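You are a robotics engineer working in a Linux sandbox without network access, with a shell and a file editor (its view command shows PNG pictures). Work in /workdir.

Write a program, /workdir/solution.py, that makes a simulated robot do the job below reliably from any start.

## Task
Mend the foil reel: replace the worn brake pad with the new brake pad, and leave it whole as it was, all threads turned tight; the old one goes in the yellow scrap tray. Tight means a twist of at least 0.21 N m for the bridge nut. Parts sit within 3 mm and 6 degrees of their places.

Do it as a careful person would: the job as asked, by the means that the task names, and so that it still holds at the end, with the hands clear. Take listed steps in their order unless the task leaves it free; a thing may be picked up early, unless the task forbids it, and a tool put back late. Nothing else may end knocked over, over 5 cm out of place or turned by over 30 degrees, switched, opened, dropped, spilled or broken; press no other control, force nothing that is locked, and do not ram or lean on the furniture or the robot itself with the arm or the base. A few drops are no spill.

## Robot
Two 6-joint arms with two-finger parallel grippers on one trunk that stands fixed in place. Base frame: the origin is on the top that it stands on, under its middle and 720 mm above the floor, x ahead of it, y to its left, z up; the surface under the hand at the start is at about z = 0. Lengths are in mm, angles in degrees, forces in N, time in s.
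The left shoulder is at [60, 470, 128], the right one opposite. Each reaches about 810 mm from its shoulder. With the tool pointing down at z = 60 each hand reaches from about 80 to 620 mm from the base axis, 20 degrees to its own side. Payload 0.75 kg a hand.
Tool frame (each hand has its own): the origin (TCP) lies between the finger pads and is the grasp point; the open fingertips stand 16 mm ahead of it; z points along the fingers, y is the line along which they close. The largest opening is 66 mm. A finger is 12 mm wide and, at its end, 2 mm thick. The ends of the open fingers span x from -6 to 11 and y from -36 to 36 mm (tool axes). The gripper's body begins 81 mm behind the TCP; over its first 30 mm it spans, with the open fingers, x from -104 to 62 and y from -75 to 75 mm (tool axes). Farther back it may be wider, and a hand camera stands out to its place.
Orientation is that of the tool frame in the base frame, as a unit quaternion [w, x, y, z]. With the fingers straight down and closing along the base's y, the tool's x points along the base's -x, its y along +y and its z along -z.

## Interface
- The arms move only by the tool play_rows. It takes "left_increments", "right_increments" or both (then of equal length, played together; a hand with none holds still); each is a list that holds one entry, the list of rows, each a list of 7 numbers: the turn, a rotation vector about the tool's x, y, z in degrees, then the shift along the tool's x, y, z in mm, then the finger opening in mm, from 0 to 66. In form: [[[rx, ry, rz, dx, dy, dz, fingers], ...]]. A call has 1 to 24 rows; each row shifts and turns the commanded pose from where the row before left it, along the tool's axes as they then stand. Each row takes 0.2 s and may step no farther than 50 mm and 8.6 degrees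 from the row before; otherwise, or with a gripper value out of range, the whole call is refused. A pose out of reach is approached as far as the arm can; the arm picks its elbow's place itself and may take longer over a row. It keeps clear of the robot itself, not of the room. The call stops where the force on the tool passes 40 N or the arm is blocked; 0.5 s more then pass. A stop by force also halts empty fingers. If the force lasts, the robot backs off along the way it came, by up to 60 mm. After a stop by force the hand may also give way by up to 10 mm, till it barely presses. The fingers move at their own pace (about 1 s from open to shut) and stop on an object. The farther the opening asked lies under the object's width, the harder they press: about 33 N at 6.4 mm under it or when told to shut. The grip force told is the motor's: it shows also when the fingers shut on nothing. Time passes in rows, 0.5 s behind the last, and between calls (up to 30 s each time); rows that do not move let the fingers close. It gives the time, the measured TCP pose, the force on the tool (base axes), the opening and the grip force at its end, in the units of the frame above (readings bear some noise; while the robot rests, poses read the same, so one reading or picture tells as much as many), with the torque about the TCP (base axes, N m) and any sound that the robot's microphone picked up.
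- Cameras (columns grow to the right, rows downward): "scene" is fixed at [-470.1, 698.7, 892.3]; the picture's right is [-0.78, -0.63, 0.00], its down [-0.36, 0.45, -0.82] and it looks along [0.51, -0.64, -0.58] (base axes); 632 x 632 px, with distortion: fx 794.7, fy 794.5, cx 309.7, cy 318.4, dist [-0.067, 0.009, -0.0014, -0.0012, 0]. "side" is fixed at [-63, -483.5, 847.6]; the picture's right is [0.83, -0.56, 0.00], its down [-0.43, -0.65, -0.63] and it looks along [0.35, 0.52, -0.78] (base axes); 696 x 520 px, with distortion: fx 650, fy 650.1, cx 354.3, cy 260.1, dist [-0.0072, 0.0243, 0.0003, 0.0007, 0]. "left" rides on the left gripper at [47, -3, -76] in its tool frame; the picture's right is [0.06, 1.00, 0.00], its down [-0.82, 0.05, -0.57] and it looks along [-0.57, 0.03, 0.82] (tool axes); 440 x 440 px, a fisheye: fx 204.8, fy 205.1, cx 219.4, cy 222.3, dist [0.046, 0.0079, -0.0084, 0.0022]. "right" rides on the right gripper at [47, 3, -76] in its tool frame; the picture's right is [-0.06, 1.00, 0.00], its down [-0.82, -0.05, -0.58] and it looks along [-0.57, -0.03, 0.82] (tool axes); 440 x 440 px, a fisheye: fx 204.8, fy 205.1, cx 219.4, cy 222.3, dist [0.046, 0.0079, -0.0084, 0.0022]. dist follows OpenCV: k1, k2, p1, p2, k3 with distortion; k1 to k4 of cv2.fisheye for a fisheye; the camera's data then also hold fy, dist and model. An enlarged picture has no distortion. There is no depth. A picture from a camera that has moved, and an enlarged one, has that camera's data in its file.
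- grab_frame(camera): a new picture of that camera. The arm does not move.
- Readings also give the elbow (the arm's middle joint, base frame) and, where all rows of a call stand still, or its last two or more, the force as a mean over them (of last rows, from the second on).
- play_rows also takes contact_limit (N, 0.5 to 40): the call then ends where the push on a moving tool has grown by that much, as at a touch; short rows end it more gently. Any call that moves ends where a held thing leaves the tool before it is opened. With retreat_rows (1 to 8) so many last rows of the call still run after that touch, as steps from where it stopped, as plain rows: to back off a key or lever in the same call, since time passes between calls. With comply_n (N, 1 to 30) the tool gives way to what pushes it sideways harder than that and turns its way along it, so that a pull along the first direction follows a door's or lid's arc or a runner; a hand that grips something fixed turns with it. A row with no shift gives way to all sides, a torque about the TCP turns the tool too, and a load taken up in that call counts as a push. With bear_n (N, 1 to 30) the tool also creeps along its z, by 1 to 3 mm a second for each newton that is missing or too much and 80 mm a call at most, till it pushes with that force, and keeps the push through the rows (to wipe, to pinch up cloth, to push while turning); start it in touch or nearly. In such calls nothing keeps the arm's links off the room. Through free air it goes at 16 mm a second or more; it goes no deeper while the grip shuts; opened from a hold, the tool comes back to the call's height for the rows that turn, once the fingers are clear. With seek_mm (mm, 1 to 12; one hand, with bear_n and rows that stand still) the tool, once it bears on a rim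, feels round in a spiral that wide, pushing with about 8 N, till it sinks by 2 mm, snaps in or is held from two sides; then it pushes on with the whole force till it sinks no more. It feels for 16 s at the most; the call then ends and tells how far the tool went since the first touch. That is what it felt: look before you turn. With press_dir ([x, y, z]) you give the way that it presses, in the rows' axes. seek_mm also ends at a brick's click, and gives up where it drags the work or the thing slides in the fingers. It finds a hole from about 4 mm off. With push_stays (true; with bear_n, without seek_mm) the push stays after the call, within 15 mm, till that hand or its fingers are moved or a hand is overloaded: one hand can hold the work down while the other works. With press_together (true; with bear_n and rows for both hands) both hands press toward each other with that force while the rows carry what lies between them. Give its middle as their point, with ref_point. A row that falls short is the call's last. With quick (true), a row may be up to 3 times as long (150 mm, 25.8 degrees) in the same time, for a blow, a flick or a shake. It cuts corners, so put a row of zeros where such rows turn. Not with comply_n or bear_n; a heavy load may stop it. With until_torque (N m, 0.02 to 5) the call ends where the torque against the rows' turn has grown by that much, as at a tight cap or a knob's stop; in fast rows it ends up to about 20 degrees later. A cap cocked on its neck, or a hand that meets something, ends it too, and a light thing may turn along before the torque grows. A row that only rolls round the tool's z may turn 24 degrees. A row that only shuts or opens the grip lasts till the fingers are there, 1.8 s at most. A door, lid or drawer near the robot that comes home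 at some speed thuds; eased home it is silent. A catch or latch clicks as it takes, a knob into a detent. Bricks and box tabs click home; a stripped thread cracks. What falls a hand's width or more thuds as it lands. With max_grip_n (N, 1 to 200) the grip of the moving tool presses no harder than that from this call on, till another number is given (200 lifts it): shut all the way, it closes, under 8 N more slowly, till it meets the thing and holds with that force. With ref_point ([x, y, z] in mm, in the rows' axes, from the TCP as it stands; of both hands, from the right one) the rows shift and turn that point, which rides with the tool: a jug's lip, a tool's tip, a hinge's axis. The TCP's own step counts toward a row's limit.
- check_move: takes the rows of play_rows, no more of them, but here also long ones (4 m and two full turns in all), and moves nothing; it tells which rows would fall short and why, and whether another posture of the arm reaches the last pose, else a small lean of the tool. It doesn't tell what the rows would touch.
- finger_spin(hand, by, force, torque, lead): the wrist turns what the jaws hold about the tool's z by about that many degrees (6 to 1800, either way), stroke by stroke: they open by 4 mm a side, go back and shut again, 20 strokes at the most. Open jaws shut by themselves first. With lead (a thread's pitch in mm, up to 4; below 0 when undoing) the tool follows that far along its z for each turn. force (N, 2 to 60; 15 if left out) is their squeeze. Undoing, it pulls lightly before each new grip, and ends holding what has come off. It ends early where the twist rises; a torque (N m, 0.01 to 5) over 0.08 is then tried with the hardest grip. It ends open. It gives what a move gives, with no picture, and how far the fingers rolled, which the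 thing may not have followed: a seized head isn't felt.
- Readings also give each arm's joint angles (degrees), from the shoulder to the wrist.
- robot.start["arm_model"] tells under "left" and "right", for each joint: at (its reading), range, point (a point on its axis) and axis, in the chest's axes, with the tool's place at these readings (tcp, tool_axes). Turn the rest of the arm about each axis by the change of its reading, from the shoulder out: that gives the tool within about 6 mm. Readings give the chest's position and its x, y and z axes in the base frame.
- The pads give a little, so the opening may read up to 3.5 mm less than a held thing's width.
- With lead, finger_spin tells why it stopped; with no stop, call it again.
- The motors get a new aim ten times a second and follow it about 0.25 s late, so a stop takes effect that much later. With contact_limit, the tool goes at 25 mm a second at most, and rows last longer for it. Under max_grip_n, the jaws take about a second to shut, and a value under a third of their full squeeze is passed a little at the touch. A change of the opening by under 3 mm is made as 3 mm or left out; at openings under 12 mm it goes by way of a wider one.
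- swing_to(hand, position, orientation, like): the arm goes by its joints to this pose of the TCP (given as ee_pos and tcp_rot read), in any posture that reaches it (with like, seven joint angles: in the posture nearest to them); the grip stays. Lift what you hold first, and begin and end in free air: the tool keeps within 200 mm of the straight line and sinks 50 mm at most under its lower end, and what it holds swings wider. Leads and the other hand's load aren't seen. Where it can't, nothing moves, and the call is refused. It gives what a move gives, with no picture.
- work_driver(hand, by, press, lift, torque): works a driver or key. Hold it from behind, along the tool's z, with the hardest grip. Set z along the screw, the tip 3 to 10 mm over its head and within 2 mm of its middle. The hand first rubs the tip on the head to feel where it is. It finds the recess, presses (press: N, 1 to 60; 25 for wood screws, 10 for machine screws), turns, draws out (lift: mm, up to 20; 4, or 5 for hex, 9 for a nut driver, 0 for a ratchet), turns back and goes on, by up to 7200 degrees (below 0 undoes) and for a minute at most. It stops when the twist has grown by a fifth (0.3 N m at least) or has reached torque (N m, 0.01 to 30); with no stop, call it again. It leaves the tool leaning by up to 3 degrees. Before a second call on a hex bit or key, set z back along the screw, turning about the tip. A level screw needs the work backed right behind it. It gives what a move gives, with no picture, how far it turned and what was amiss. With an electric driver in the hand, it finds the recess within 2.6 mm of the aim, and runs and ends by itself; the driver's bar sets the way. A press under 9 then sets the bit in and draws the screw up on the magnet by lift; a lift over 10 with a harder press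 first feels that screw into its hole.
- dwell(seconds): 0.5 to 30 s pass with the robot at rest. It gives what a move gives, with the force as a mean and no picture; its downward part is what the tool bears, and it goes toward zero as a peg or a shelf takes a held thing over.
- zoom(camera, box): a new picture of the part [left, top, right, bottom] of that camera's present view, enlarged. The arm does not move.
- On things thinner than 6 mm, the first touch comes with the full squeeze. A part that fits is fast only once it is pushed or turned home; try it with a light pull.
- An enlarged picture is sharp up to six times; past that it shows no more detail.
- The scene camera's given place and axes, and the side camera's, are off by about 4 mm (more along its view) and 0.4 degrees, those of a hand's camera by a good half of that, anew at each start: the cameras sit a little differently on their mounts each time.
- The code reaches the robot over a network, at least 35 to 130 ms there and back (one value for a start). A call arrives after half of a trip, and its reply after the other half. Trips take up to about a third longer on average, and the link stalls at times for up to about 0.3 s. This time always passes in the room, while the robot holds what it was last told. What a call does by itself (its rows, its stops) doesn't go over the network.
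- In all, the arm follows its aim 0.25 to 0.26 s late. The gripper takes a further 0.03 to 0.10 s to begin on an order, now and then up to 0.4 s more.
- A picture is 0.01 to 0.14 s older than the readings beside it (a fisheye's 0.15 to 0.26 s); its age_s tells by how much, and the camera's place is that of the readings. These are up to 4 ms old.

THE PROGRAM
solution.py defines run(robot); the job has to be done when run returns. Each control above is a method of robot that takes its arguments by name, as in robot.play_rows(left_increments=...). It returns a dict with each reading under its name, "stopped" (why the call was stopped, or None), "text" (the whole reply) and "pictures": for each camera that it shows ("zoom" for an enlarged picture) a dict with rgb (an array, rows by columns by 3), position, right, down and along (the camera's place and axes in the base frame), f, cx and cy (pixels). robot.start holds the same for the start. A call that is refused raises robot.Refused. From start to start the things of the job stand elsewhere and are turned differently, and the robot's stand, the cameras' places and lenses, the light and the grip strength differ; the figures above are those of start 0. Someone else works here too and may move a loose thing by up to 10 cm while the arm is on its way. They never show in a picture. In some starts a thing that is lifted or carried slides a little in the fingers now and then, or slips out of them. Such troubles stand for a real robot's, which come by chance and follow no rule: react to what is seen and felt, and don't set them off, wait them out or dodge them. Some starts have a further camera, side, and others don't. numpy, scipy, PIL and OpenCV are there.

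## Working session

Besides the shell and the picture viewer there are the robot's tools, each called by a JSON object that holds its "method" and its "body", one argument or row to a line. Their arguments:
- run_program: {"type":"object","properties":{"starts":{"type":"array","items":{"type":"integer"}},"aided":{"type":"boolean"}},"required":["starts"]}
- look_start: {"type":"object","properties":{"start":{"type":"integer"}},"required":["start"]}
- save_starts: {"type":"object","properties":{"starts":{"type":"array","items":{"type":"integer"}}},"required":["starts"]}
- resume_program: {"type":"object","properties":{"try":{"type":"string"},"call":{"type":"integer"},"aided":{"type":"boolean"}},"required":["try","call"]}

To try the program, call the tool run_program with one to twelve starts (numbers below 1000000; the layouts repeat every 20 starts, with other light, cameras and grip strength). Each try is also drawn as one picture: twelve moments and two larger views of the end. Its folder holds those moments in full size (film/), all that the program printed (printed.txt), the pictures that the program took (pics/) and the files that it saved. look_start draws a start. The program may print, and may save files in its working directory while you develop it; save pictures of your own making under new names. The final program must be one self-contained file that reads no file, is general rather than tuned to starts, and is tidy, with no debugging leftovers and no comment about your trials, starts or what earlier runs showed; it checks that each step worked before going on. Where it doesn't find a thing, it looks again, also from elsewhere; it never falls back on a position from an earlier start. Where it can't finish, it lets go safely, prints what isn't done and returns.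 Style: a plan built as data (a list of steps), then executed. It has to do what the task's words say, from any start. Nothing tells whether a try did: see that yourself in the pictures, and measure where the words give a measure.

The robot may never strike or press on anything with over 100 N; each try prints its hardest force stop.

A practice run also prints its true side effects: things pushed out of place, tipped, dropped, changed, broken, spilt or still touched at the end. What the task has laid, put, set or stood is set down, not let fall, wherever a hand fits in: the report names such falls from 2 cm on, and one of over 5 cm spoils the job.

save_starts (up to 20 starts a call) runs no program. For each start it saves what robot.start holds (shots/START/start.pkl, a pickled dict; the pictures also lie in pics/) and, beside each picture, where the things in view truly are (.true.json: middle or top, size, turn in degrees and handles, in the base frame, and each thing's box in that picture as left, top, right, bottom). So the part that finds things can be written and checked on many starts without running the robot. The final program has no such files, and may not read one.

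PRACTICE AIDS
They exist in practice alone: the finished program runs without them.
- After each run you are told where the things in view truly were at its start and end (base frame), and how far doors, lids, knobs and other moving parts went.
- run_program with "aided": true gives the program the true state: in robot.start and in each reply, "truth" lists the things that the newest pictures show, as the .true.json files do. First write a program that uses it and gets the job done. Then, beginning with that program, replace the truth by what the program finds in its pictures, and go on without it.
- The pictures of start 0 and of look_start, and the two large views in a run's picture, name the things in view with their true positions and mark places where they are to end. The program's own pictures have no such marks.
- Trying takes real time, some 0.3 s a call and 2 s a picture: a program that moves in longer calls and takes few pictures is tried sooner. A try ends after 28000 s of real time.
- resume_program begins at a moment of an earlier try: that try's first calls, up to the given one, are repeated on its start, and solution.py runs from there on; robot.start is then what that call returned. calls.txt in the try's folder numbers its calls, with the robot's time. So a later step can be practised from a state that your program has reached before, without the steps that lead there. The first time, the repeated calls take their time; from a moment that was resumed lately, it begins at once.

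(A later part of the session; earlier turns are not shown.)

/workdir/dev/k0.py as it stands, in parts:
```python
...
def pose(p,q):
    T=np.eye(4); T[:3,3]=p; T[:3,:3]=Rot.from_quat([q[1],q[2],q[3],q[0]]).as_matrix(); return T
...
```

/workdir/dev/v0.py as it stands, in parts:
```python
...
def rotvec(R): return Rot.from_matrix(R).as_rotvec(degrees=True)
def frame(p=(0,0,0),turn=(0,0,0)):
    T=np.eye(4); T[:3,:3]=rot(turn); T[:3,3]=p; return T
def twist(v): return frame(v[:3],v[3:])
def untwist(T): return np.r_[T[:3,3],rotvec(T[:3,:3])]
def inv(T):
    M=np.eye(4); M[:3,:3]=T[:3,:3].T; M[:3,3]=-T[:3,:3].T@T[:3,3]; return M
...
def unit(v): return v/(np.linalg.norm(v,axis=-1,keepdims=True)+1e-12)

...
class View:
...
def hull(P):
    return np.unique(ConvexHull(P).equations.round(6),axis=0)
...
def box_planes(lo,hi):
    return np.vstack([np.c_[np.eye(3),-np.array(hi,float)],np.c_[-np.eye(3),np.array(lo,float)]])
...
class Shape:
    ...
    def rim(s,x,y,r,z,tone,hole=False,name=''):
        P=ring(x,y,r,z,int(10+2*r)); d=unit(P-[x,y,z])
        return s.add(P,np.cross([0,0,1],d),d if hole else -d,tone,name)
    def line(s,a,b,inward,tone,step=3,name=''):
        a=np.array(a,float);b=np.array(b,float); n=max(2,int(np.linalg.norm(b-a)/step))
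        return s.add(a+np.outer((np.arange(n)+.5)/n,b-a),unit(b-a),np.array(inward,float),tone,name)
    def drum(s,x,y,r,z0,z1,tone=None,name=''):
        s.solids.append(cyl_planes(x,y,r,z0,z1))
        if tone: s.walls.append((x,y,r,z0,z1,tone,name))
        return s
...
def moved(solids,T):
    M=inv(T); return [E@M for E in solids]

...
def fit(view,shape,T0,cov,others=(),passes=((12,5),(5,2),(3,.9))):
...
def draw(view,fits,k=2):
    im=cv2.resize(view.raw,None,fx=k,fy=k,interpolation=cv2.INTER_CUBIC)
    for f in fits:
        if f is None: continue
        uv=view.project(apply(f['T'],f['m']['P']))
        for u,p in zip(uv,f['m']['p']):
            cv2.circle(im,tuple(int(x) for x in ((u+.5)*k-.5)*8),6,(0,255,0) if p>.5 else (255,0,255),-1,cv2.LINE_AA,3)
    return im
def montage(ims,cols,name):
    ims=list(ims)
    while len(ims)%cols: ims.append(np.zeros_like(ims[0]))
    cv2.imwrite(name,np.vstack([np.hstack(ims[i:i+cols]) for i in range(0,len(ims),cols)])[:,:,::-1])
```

View /workdir/pics/a.png

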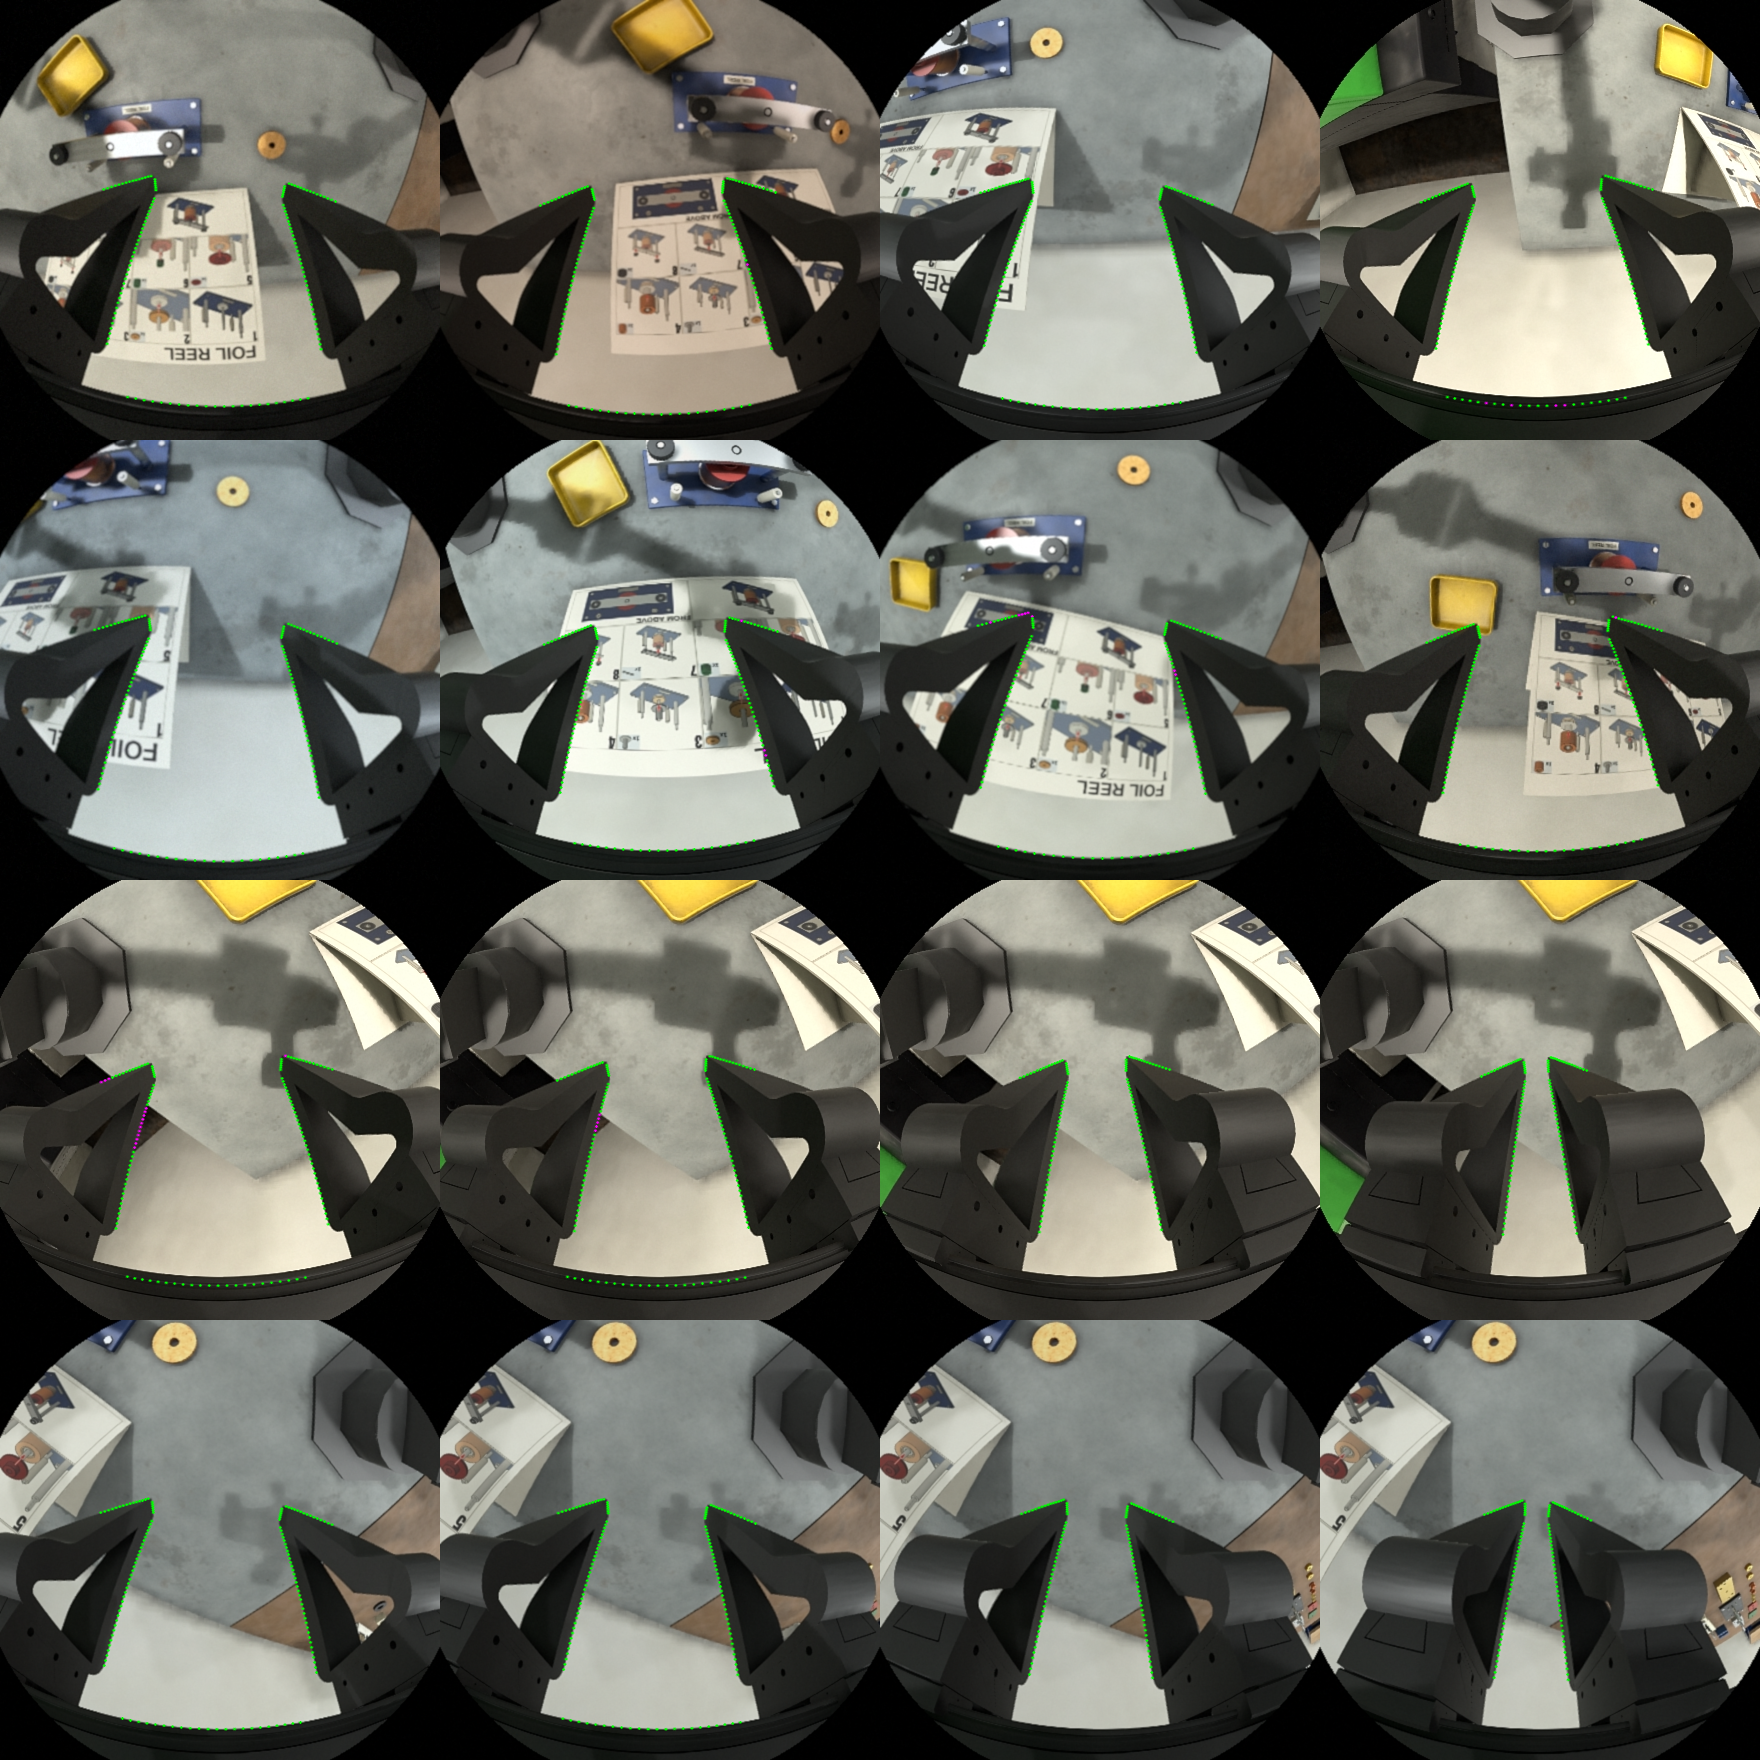

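```bash
cd /workdir; cat > dev/m0.py <<'E'
from v0 import *; from k0 import pose
MOUNT={'left':twist([46.891,-2.791,-75.288,-28.084,-26.437,83.679]),'right':twist([46.853,2.216,-75.648,-26.884,-28.538,90.251])}
def fingers(opening):
    S=Shape(); A,B,I,O=np.array([[8.6,.13,16.55],[-1.4,-.08,15.95],[-24.6,6.5,-48.4],[15.1,19.1,-19.4]])
    for sg in (-1,1):
        f=lambda p:np.array(p)*[1,sg,1]+[0,sg*opening/2,0]
        S.line(f(A*.85+B*.15),f(B*.85+A*.15),(0,sg,0),'dark',1,'tip')
        S.line(f(B*.97+I*.03),f(I),(0,sg,0),'dark',2,'inner')
        S.line(f(A*.97+O*.03+[0,.5,0]),f(O*.8+A*.2),(-1,0,0),'dark',2,'outer')
    return S
def finger_solids(opening):
    out=[]
    for sg in (-1,1):
        f=lambda p:np.array(p,float)*[1,sg,1]+[0,sg*opening/2,0]
        out.append(hull(f([[8.6,0,16.5],[-1.4,0,16],[8.6,1.5,16.5],[-1.4,1.5,16],[-28,7.5,-56],[-28,27.5,-56],[19,6,-38],[19,27.5,-38],[19,7.5,-70],[19,27.5,-70],[-20,8,-70],[-20,27.5,-70]])))
        out.append(hull(f([[x,y,z] for y in (7,27.5) for x,z in ((18,-36),(26,-42),(28,-50),(24,-57),(10,-50))])))
    out.append(box_planes((-25,-75,-100),(22,75,-71)))
    return out
G0=dict(x0=-52.6,x1=45.4,y=108,top=9.5,lx0=-47.7,lx1=-34.8,ly=26.3,bx0=-42,bx1=35,by=98,br=5.2,bz=14,rx=35,ry=68,rr=7,rz0=30,rz1=86,pr=8,fr=29,fz=86,nr=14,nz=135,hr=6,barw=15,barz=122)
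def reel(g=G0,whole=True):
    S=Shape(); globals().update({'_'+k:v for k,v in g.items()})
    C=[(_x0,-_y),(_x1,-_y),(_x1,_y),(_x0,_y)]
    for a,b in zip(C,C[1:]+C[:1]):
        t=unit(np.r_[np.subtract(b,a),0]); n=np.cross([0,0,1],t)
        S.line(np.r_[a,_top]+2*t,np.r_[b,_top]-2*t,n,'blue',3,'top')
        S.line(np.r_[a,0]+2*t,np.r_[b,0]-2*t,(0,0,1),'blue',3,'foot')
    S.solids.append(box_planes((_x0,-_y,-1),(_x1,_y,_top)))
    C=[(_lx0,-_ly),(_lx1,-_ly),(_lx1,_ly),(_lx0,_ly)]
    for a,b in zip(C,C[1:]+C[:1]):
        t=unit(np.r_[np.subtract(b,a),0]); S.line(np.r_[a,10]+t,np.r_[b,10]-t,np.cross([0,0,1],t),'light',2.5,'label')
    for sg in (-1,1):
        for x in (_bx0,_bx1): S.rim(x,sg*_by,_br,_bz,'unblue',name='bolt')
        S.drum(_rx,sg*_ry,_rr,_rz0,_rz1,'light','roller').rim(_rx,sg*_ry,_rr,_rz1,'light',name='rollertop')
        S.drum(0,sg*80,_pr,10,112,'any','post')
        S.drum(0,sg*80,_nr,122,135).rim(0,sg*80,_nr,_nz,'dark',name='nuttop').rim(0,sg*80,_nr,122,'dark',name='nutfoot')
        S.line((sg*_barw,-93,_barz),(sg*_barw,93,_barz),(-sg,0,0),'any',4,'bar')
        S.line((-13,sg*95,_barz),(13,sg*95,_barz),(0,-sg,0),'any',4,'barend')
    S.rim(0,0,_hr,122,'light',True,'barhole')
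    S.solids.append(box_planes((-15,-95,112),(15,95,122)))
    S.drum(0,0,27,32,82).drum(0,0,29,27,32).drum(0,0,29,82,86).rim(0,0,_fr,_fz,'red',name='flange')
    return S
E
cat > dev/cal1.py <<'E'
import sys,pickle,time; sys.path.insert(0,'dev')
from m0 import *
np.set_printoptions(precision=2,suppress=True,linewidth=170)
import v0
out={}; ims=[]
S=reel()
for s in (2,4,9,10):
    d=pickle.load(open(f'runs/005_start{s}/log.pkl','rb')); c=[t for t in d['start']['truth'] if t['name']=='bridge bar'][0]['centre']
    W=frame([c[0],c[1],0])
    for h in ('left','right'):
        L=[l for l in d['log'] if 'pics' in l and l['h']==h]
        ms=[untwist(inv(MOUNT[h])@inv(fit(View(l['pics'][h]),fingers(65.9),inv(MOUNT[h]),np.diag(np.array([2.5,2.5,2.5,.2,.2,.2])**2),passes=((16,8),(8,3),(3,.9)))['T'])) for l in L]
        print(s,h,np.median(ms,0),np.std(ms,0)); M=MOUNT[h]@twist(np.median(ms,0))
        for l in L:
            v=View(l['pics'][h]); tool=v.pose@inv(MOUNT[h]); T0=inv(tool@M)@W
            A=inv(W)@tool@frame([0,0,-100]); Ad=np.zeros((6,6)); Ad[:3,:3]=Ad[3:,3:]=A[:3,:3]; Ad[:3,3:]=np.cross(A[:3,3],A[:3,:3].T).T*np.pi/180
            cov=Ad@np.diag(np.array([8,8,8,4,4,4])**2)@Ad.T
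            t=time.time()
            f=fit(v,S,T0,cov,moved(finger_solids(66),inv(M)),((30,16),(16,7),(7,2.5),(3,.9)))
            true=W@inv(f['T'])@inv(M)
            e=np.r_[true[:3,3]-tool[:3,3],rotvec(true[:3,:3]@tool[:3,:3].T)]
            print('  ',tool[:3,3].round(0),e,round(f['support'],2),f['count'],np.array(l['r'][h+'_joint angles']),round(time.time()-t,2))
            out.setdefault((s,h),[]).append(dict(l=l,f=f,M=M,tool=tool,true=true,W=W,model=d['start']['arm_model'][h]))
        ims+= [draw(View(o['l']['pics'][h]),[o['f']],1) for o in out[s,h][:2]]
montage(ims,4,'pics/a.png'); pickle.dump(out,open('dev/cal1.pkl','wb'))
E
python3 dev/cal1.py
```

```text
2 left [ 1.76 -0.09  1.63 -0.1   0.06 -0.19] [0.03 0.04 0.08 0.01 0.01 0.02]
   [156.  85. 222.] [ 5.23  8.79 -1.52  2.82  2.54  1.78] 0.54 648 [76.5  5.2  0.  84.9 -0.7 86.9 76.4] 0.06
   [156.  83. 221.] [ 6.06  8.88 -1.57  2.89  2.26  1.77] 0.54 649 [76.5  5.4  0.  84.7 -0.9 86.9 76.4] 0.06
   [192. 134. 190.] [ 5.14  7.31 -1.5   2.7   3.65  1.29] 0.47 494 [64.7  0.3  0.  97.3  7.2 81.9 87.1] 0.05
   [179. 156. 225.] [ 4.89  5.76 -2.61  2.55  3.65  1.26] 0.53 609 [63.7 -5.6  0.  97.6  9.6 87.  -3.5] 0.06
   [187. 106. 197.] [ 3.1   4.51 -5.43  3.27  3.1   1.25] 0.46 496 [66.7 -0.8  0.  97.8  8.3 74.   7.9] 0.06
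   [159. 103. 248.] [ 6.24  5.87 -4.96  3.06  2.9   1.54] 0.58 544 [72.1  0.2  0.  86.4  5.3 87.9 25.1] 0.05
   [197. 152. 212.] [ 4.61  6.16 -2.61  2.51  3.64  1.2 ] 0.46 719 [ 61.2  -8.6   0.  103.7   9.9  75.6  35.8] 0.06
   [171.  82. 205.] [ 5.51  8.61 -1.49  2.9   2.5   1.6 ] 0.51 592 [73.   8.8  0.  83.3  2.2 88.3 82.8] 0.06
   [169.  92. 193.] [ 5.16  8.04 -1.69  2.98  2.41  1.94] 0.61 500 [74.3  6.3  0.  88.8 -0.7 84.2 44.1] 0.05
   [169. 132. 188.] [4.2  6.78 0.22 3.03 2.81 1.2 ] 0.55 630 [65.3  1.3  0.  97.1 12.4 84.8 64.3] 0.06
   [183. 136. 194.] [ 3.56  7.22 -0.03  2.73  2.75  1.28] 0.48 695 [63.4  1.3  0.  95.9 11.3 86.  57. ] 0.06
   [150. 103. 209.] [ 6.01  8.35 -2.3   2.97  2.54  1.75] 0.54 637 [76.1 -0.4  0.  94.4  0.2 80.  87.4] 0.06
   [184. 156. 183.] [ 2.59  3.79 -2.41  3.42  2.72  1.  ] 0.5 296 [ 63.3  -1.9   0.  101.5   8.8  83.2  17.4] 0.04
   [181.  85. 196.] [ 4.36  7.54 -2.91  2.66  2.92  1.5 ] 0.56 612 [69.4  2.1  0.  94.5  6.8 73.5 38.6] 0.06
2 right [ 0.26 -0.87 -0.7  -0.09 -0.04  0.06] [0.04 0.03 0.04 0.01 0.02 0.02]
   [141. -86. 221.] [ 4.62 -5.65 -0.67 -1.32  1.64 -2.39] 0.64 618 [76.8  4.6  0.  85.8  2.6 87.  76.3] 0.06
   [ 156. -148.  213.] [ 3.64 -3.4  -0.56 -1.45  1.88 -2.58] 0.66 614 [74.6 -4.   0.  97.7 -1.8 86.7 78.8] 0.06
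   [ 153. -130.  211.] [ 4.95 -6.48 -1.24 -1.39  1.92 -2.67] 0.67 609 [76.7 -1.4  0.  95.  -3.4 86.4 81.7] 0.06
   [ 156. -188.  214.] [ 3.72 -2.21 -0.79 -2.17  2.02 -2.36] 0.63 677 [ 64.3 -11.2   0.  105.8  10.6  86.5  63.8] 0.07
   [ 164. -220.  229.] [ 4.92 -2.85 -3.55 -1.51  1.87 -2.  ] 0.67 266 [ 67.6 -15.2   0.  106.    0.   91.7 105.2] 0.03
   [ 176. -200.  262.] [ 5.31 -2.9  -4.84 -1.6   1.85 -2.12] 0.71 294 [ 66.7  -7.6   0.   92.5   0.  102.4 105.2] 0.04
   [ 193. -196.  230.] [ 3.05  0.68 -2.31 -2.54  1.61 -2.46] 0.66 404 [63.9 -4.6  0.  95.5  0.4 98.1 70.7] 0.04
   [ 185. -221.  233.] [ 4.52 -1.43 -4.06 -1.49  2.02 -2.29] 0.64 353 [ 64.6 -15.5   0.  105.5  -1.6  89.9  80.8] 0.04
   [ 150. -222.  249.] [ 4.58 -3.07 -0.62 -1.75  1.89 -2.31] 0.65 632 [ 64.7 -17.    0.  104.3   7.   94.6  79. ] 0.06
   [ 163. -182.  244.] [ 4.56 -3.13 -0.94 -1.72  1.83 -2.47] 0.67 675 [68.5 -8.7  0.  96.9  3.  94.1 68.1] 0.06
   [ 157. -141.  271.] [ 5.8  -0.3  -3.41 -2.22  2.06 -2.47] 0.68 476 [69.5 -2.7  0.  85.4  7.2 97.5 22. ] 0.05
   [ 143. -169.  216.] [ 3.98 -3.41 -0.45 -1.83  1.81 -2.4 ] 0.64 668 [ 69.6  -8.1   0.  101.8   7.9  87.9  69.6] 0.06
   [ 151. -203.  225.] [ 2.91 -4.55  1.51 -1.8   1.22 -2.56] 0.66 308 [ 67.5  -8.1   0.  100.6   5.4  97.6  45.7] 0.04
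   [ 146. -182.  229.] [ 4.24 -1.43 -1.25 -2.34  1.81 -2.49] 0.7 359 [ 72.1  -8.3   0.   99.4   2.2  93.2 115.3] 0.04
4 left [-0.45 -0.84 -0.09 -0.17  0.18  0.13] [0.02 0.04 0.05 0.02 0.01 0.01]
   [325. 145. 234.] [ 0.09 -9.37 -2.48 -0.55 -3.35 -4.64] 0.61 685 [47.7 11.2  0.  74.6  6.6 93.4 47.9] 0.06
   [293. 104. 201.] [ -2.67 -11.79   0.34  -0.85  -2.16  -5.79] 0.56 600 [61.1 16.2  0.  74.1 -7.9 92.  84.8] 0.06
   [308. 150. 204.] [-0.07 -9.34 -2.48 -0.83 -3.17 -4.79] 0.62 637 [49.3 10.7  0.  81.1  6.1 91.  64.2] 0.06
   [319.  74. 204.] [ -1.9  -10.91  -2.35  -1.05  -2.62  -5.06] 0.6 535 [58.2 22.3  0.  63.9 -3.4 92.3 15.9] 0.05
   [279.  86. 226.] [ -1.41 -12.44  -0.14  -1.37  -2.65  -5.48] 0.65 618 [61.  18.   0.  66.1 -1.4 97.5 77.1] 0.06
   [315.  90. 220.] [ -1.43 -12.29  -0.88  -0.66  -2.12  -5.42] 0.58 609 [ 59.1  23.7   0.   58.8  -7.1 101.7  78.6] 0.06
   [273. 110. 182.] [ -2.02 -10.76  -1.98  -1.59  -3.05  -4.67] 0.58 507 [56.6 14.1  0.  80.5  5.8 88.8 14.9] 0.05
   [274. 104. 185.] [ -2.97 -11.56   1.1   -0.91  -2.68  -5.65] 0.66 605 [ 61.2  11.    0.   84.2  -3.2  82.2 104.8] 0.06
   [282. 138. 209.] [ -1.19 -11.08  -0.82  -0.93  -2.59  -5.5 ] 0.6 535 [58.   9.3  0.  82.  -3.5 90.9 44.9] 0.05
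   [308. 153. 227.] [ 0.19 -9.85 -2.57 -0.93 -2.63 -4.97] 0.64 648 [51.  12.7  0.  73.8  1.9 99.6 59. ] 0.06
   [287. 164. 219.] [ -0.78 -10.6    1.04  -0.64  -2.9   -5.3 ] 0.59 638 [53.8  3.4  0.  87.5 -0.5 88.  73.9] 0.06
   [290.  92. 191.] [-1.62 -9.68 -2.21 -1.49 -3.44 -4.6 ] 0.62 457 [54.5 16.7  0.  75.2  9.4 88.7 30.9] 0.06
   [296. 142. 188.] [ -1.49 -11.    -0.79  -1.14  -2.51  -5.66] 0.64 521 [54.8 12.9  0.  81.  -0.8 91.8 65.6] 0.06
   [313.  79. 236.] [ -0.85 -10.22  -2.13  -1.08  -3.2   -4.52] 0.62 635 [55.5 19.8  0.  61.6  3.8 95.4 41.3] 0.07
4 right [ 1.72  0.07  1.38 -0.11 -0.02  0.02] [0.04 0.06 0.08 0.02 0.02 0.02]
   [289. -24. 203.] [ 3.91 -4.32  1.2  -1.51  1.38 -0.77] 0.6 579 [60.9 31.4  0.  49.4  4.9 99.9 61.7] 0.07
   [292. -62. 202.] [ 4.2  -3.24  1.55 -1.55  1.57 -0.85] 0.64 654 [58.8 21.1  0.  66.   3.8 91.1 56.7] 0.06
   [307. -29. 185.] [ 3.18 -4.63  0.49 -1.46  1.65 -0.98] 0.63 607 [60.6 28.3  0.  57.7  0.6 90.9 45.5] 0.06
   [298.  11. 192.] [ 4.61 -6.98 -2.84 -1.96  1.5  -0.79] 0.58 592 [ 63.2  49.8   0.   17.8   1.3 115.   60. ] 0.06
   [330. -29. 205.] [ 3.2  -3.35 -2.84 -1.85  1.62 -1.08] 0.55 391 [ 61.6  30.8   0.   50.1  -7.8  94.8 103.7] 0.04
   [322. -47. 193.] [ 3.17 -2.58 -0.57 -1.72  1.66 -1.01] 0.69 490 [57.4 26.6  0.  59.1  2.3 91.4 19.3] 0.05
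   [298. -35. 239.] [ 4.91 -3.71  0.87 -1.51  1.51 -0.96] 0.64 647 [ 60.6  31.4   0.   42.1   2.1 106.4  59.1] 0.06
   [304. -46. 235.] [ 4.63 -3.3  -0.02 -1.66  1.6  -0.9 ] 0.68 651 [56.9 25.8  0.  52.5  7.9 98.8 41.2] 0.06
   [277.  -6. 213.] [ 4.68 -3.97  1.8  -1.31  1.53 -0.47] 0.56 598 [63.9 30.   0.  49.6  3.  96.2 59.5] 0.06
   [309. -39. 223.] [ 4.9  -2.37 -0.55 -1.48  1.72 -1.31] 0.73 470 [62.9 27.3  0.  52.3 -7.4 96.9 16.3] 0.05
   [320.   8. 230.] [ 4.51 -4.77 -0.03 -1.23  1.58 -1.04] 0.6 633 [ 62.6  40.1   0.   28.8  -3.  103.7  62.7] 0.06
   [291. -76. 189.] [ 5.74 -1.45 -0.65 -1.73  2.17 -1.03] 0.64 330 [61.7 20.2  0.  70.  -4.6 90.8 16.6] 0.05
   [337. -81. 208.] [ 1.08  2.52 -3.58 -3.19  1.25 -1.13] 0.54 414 [ 52.6  27.5   0.   54.9   5.  100.8   5.2] 0.05
   [335. -60. 229.] [ 2.87  3.63 -5.72 -3.28  1.89 -0.67] 0.58 522 [53.7 26.4  0.  52.7  5.9 97.4  1.9] 0.05
9 left [-0.1   2.07 -1.97 -0.07  0.04 -0.03] [0.04 0.04 0.06 0.01 0.02 0.02]
   [223.  75. 244.] [ 1.94 -2.05  0.5  -0.    0.72  1.26] 0.54 608 [ 64.7  17.7   0.   63.4   6.2 103.7  65.9] 0.05
   [272. 116. 239.] [ 1.75 -2.94 -1.3   0.19  0.71  1.27] 0.61 680 [ 58.   16.2   0.   66.7   2.3 104.5  42. ] 0.05
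   [227.  93. 206.] [ 1.06 -1.79  1.44 -0.02  0.69  1.14] 0.53 613 [64.5 13.   0.  77.3  3.3 93.5 81.4] 0.05
   [231.  53. 244.] [ 2.07 -1.69  1.22 -0.4   0.91  1.12] 0.56 627 [69.5 14.2  0.  68.4 -4.1 91.2 69.3] 0.05
   [222.  58. 212.] [ 2.32 -1.19 -0.3  -0.34  1.01  1.33] 0.54 429 [ 68.8  25.5   0.   58.   -0.5 107.6  44. ] 0.04
   [262.  36. 203.] [ 1.18 -2.01 -0.56 -0.07  0.96  1.46] 0.61 498 [66.5 26.5  0.  57.2 -3.5 98.2 20. ] 0.05
   [237.  19. 223.] [ 1.63 -2.35  0.2  -0.3   0.94  0.97] 0.58 562 [ 70.6  22.2   0.   60.5  -4.9  92.  118.2] 0.05
   [221.  50. 232.] [ 1.49 -1.91  0.53 -0.09  0.86  1.23] 0.6 601 [ 66.6  17.7   0.   65.7   5.7  95.5 113.1] 0.05
   [244.  41. 200.] [ 1.92 -0.75 -1.07 -0.34  1.12  1.57] 0.59 447 [ 68.9  26.1   0.   58.8  -5.  100.2  26.1] 0.05
   [265.  23. 232.] [ 1.36 -2.5  -0.21 -0.23  0.68  1.03] 0.56 636 [ 67.   33.4   0.   40.1  -4.2 109.7 100. ] 0.05
   [241.  28. 182.] [ 0.46 -2.93  0.33  0.1   0.63  1.07] 0.52 575 [ 67.2  28.7   0.   57.9   1.4  98.6 111. ] 0.05
   [253.  22. 231.] [ 1.84 -1.66 -1.   -0.25  1.08  1.26] 0.58 627 [66.2 22.1  0.  59.   1.4 92.2 38.4] 0.05
   [225. 107. 242.] [ 2.95 -3.22  0.69 -0.08  1.19  1.37] 0.59 539 [67.6  4.1  0.  82.5 -4.1 88.2 32.8] 0.05
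   [238.  42. 232.] [ 1.63 -1.87  1.29 -0.48  0.67  1.08] 0.54 624 [69.3 19.4  0.  63.1 -4.4 94.5 70.3] 0.05
9 right [ 1.48 -0.63  2.12 -0.02 -0.05  0.02] [0.04 0.03 0.05 0.01 0.02 0.02]
   [267. -61. 201.] [ 0.1  -1.68  2.94  1.1   4.05 -2.02] 0.57 632 [61.1 16.2  0.  73.9  4.9 85.  60.7] 0.08
   [260. -90. 235.] [ 0.64  0.52  1.54  0.53  4.13 -2.03] 0.64 520 [62.3 12.2  0.  72.8  0.  92.2 19. ] 0.07
   [ 263. -115.  214.] [ 0.08  1.35  0.99  0.57  4.2  -2.3 ] 0.65 485 [60.9  6.3  0.  84.9 -1.5 83.7 18.9] 0.07
   [243. -62. 196.] [ 0.4  -1.81  3.82  1.    4.08 -1.88] 0.54 566 [65.  14.1  0.  77.8  2.2 83.3 72.9] 0.07
   [245. -41. 229.] [ 0.83 -2.66  3.14  1.05  4.1  -1.64] 0.59 626 [ 68.8  17.9   0.   66.   -4.8  90.4 106.8] 0.07
   [ 230. -100.  187.] [ 0.76  1.45  2.59  0.2   4.46 -2.54] 0.67 390 [63.4 11.   0.  83.7  3.9 87.2 26.4] 0.06
   [ 260. -119.  236.] [ 0.41  2.23  1.39  0.38  4.12 -2.01] 0.66 486 [60.   9.1  0.  76.9  0.7 94.2 11.1] 0.06
   [248. -65. 232.] [ 1.38 -1.93  1.29  0.74  4.42 -1.92] 0.67 537 [66.8 13.8  0.  71.4 -3.5 89.4 36.8] 0.07
   [ 240. -113.  210.] [ 0.54  0.95  1.79  0.7   4.22 -1.81] 0.66 511 [65.5 10.6  0.  80.  -4.4 93.2 50.2] 0.07
   [235. -51. 246.] [ 1.96 -2.59  4.1   0.92  3.85 -1.41] 0.62 577 [ 65.4  23.7   0.   53.6   4.5 106.5  61.4] 0.07
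   [269. -87. 208.] [ 0.61 -1.41  3.56  1.18  3.97 -1.98] 0.6 685 [59.1 14.8  0.  74.3  5.  90.3 48.9] 0.08
   [ 243. -101.  202.] [ 0.36  1.8   2.26  0.2   4.17 -2.25] 0.68 450 [60.6 13.4  0.  77.8  6.2 93.1 26.5] 0.06
   [235. -49. 216.] [ 0.98 -2.46  4.04  1.02  4.12 -1.56] 0.58 605 [66.4 17.7  0.  68.6  2.6 91.2 97.8] 0.07
   [239. -71. 218.] [ 0.62 -1.79  4.71  0.96  3.81 -1.71] 0.56 641 [62.5 17.5  0.  68.7  7.5 96.6 94. ] 0.07
10 left [ 0.18 -0.29  4.02 -0.09  0.17  0.11] [0.03 0.03 0.05 0.01 0.02 0.02]
   [202.  39. 221.] [-2.53 -7.76  2.91 -2.59 -0.08  5.8 ] 0.59 577 [ 74.3  22.3   0.   60.8  -6.1 100.7  73.1] 0.07
   [202.   1. 248.] [-2.01 -6.86  2.74 -2.37  0.56  5.96] 0.57 643 [ 75.3  31.    0.   41.   -5.5 108.3 109.6] 0.08
   [186.  10. 241.] [-1.99 -7.9   2.36 -2.23  0.17  6.07] 0.58 603 [ 75.3  31.6   0.   41.4  -1.5 112.2 108.6] 0.07
   [192.  -5. 198.] [-3.67 -8.22  3.07 -1.51 -0.44  6.21] 0.58 542 [ 73.3  37.6   0.   39.7   3.1 111.3  79.4] 0.07
   [177.  47. 239.] [ -2.46 -10.4    2.33  -2.59  -0.12   5.43] 0.56 594 [ 76.6  23.9   0.   55.   -4.6 110.2  97.2] 0.07
   [177.  47. 239.] [-2.74 -8.25  3.58 -2.33 -0.5   5.93] 0.56 587 [ 76.6  23.9   0.   55.1  -4.6 110.2  97.2] 0.07
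   [176.  67. 245.] [-2.17 -7.96  3.58 -2.    0.06  6.4 ] 0.58 651 [ 74.8  15.8   0.   66.   -1.9 103.   85.7] 0.08
   [192.  53. 288.] [-0.65 -7.14  1.17 -2.27 -0.41  5.62] 0.65 544 [ 75.1  30.1   0.   35.4  -7.2 125.6  97. ] 0.07
   [143. 108. 263.] [-1.61 -8.38  3.74 -1.4  -0.1   6.18] 0.69 618 [ 74.7   8.9   0.   72.7   4.8 107.5 104. ] 0.07
   [177.  85. 254.] [-1.2  -8.19  2.3  -1.52  0.75  6.49] 0.61 603 [ 71.3   9.6   0.   72.9   3.8  98.6 117.8] 0.07
   [195.  37. 274.] [-1.64 -7.14 -0.74 -1.97 -0.12  6.58] 0.58 501 [ 73.2  33.9   0.   31.   -1.3 125.2 168.8] 0.06
   [192.  30. 268.] [-1.69 -7.73  0.51 -1.49 -0.26  6.6 ] 0.64 529 [ 72.9  35.8   0.   28.9   1.3 125.6 132.1] 0.07
   [154.  83. 284.] [-1.08 -8.95  0.47 -1.24  0.36  7.01] 0.72 408 [ 73.5  15.3   0.   59.3   6.3 113.4 162.6] 0.05
   [159.  88. 264.] [-1.75 -8.98 -0.33 -2.08  0.67  6.93] 0.71 352 [ 76.4  14.1   0.   65.1  -1.8 109.7 152.3] 0.04
10 right [ 2.35  2.04 -0.02 -0.03  0.01  0.06] [0.05 0.05 0.06 0.02 0.02 0.03]
   [ 213. -147.  203.] [11.92  3.28 -1.53 -2.64 -4.36  5.42] 0.56 592 [65.9  3.1  0.  91.2 -2.3 90.6 66.1] 0.07
   [202. -76. 247.] [ 9.34  6.5   2.78 -1.95 -4.8   3.97] 0.63 613 [74.5 12.2  0.  70.8 -9.2 97.2 43.8] 0.06
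   [218. -76. 199.] [ 8.    3.15 -3.03 -1.96 -5.27  5.37] 0.53 626 [65.6 11.3  0.  81.3  5.4 85.3 78.3] 0.05
   [ 179. -129.  223.] [11.09  7.4   1.83 -1.65 -4.97  5.07] 0.56 621 [72.9  4.1  0.  86.3 -4.1 95.4 85.4] 0.05
   [ 174. -135.  230.] [12.75  4.73 -1.75 -1.95 -4.51  4.87] 0.55 469 [69.6  3.2  0.  86.   2.8 97.1 49.8] 0.04
   [ 211. -105.  203.] [ 9.11  4.16 -0.91 -1.9  -4.6   5.31] 0.52 620 [68.  11.2  0.  80.5 -1.  94.3 76.4] 0.05
   [186. -80. 230.] [10.22  6.52  1.38 -1.87 -4.85  4.52] 0.69 469 [74.8  8.9  0.  78.6 -5.8 91.1 40.7] 0.05
   [ 211. -161.  225.] [11.89  4.8  -1.5  -2.65 -4.42  4.96] 0.55 663 [64.5  2.7  0.  87.7 -1.2 98.  57.2] 0.06
   [ 210. -137.  207.] [10.    3.01 -5.28 -3.01 -4.94  5.61] 0.57 641 [61.5  0.1  0.  94.2  7.8 84.1 65.2] 0.06
   [ 196. -118.  219.] [ 9.37  6.53  2.87 -1.95 -4.8   5.18] 0.63 548 [73.3  3.9  0.  87.4 -8.5 89.7 71.6] 0.06
   [ 195. -145.  238.] [11.33  4.78 -4.58 -2.51 -4.74  4.92] 0.57 583 [ 65.    1.    0.   87.2   4.4  95.4 100.4] 0.05
   [186. -91. 238.] [10.95  4.51 -2.87 -2.03 -4.8   4.1 ] 0.67 502 [69.6  7.6  0.  78.7  3.8 93.2 38.1] 0.05
   [ 174. -160.  186.] [11.64  3.48 -3.33 -2.25 -4.75  6.33] 0.54 390 [ 65.4  -1.3   0.  100.2   7.3  86.8 112.3] 0.04
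   [209. -85. 191.] [ 8.39  3.26 -5.99 -2.25 -4.8   5.23] 0.58 527 [64.4 11.7  0.  82.5  9.  87.7 45. ] 0.05
```

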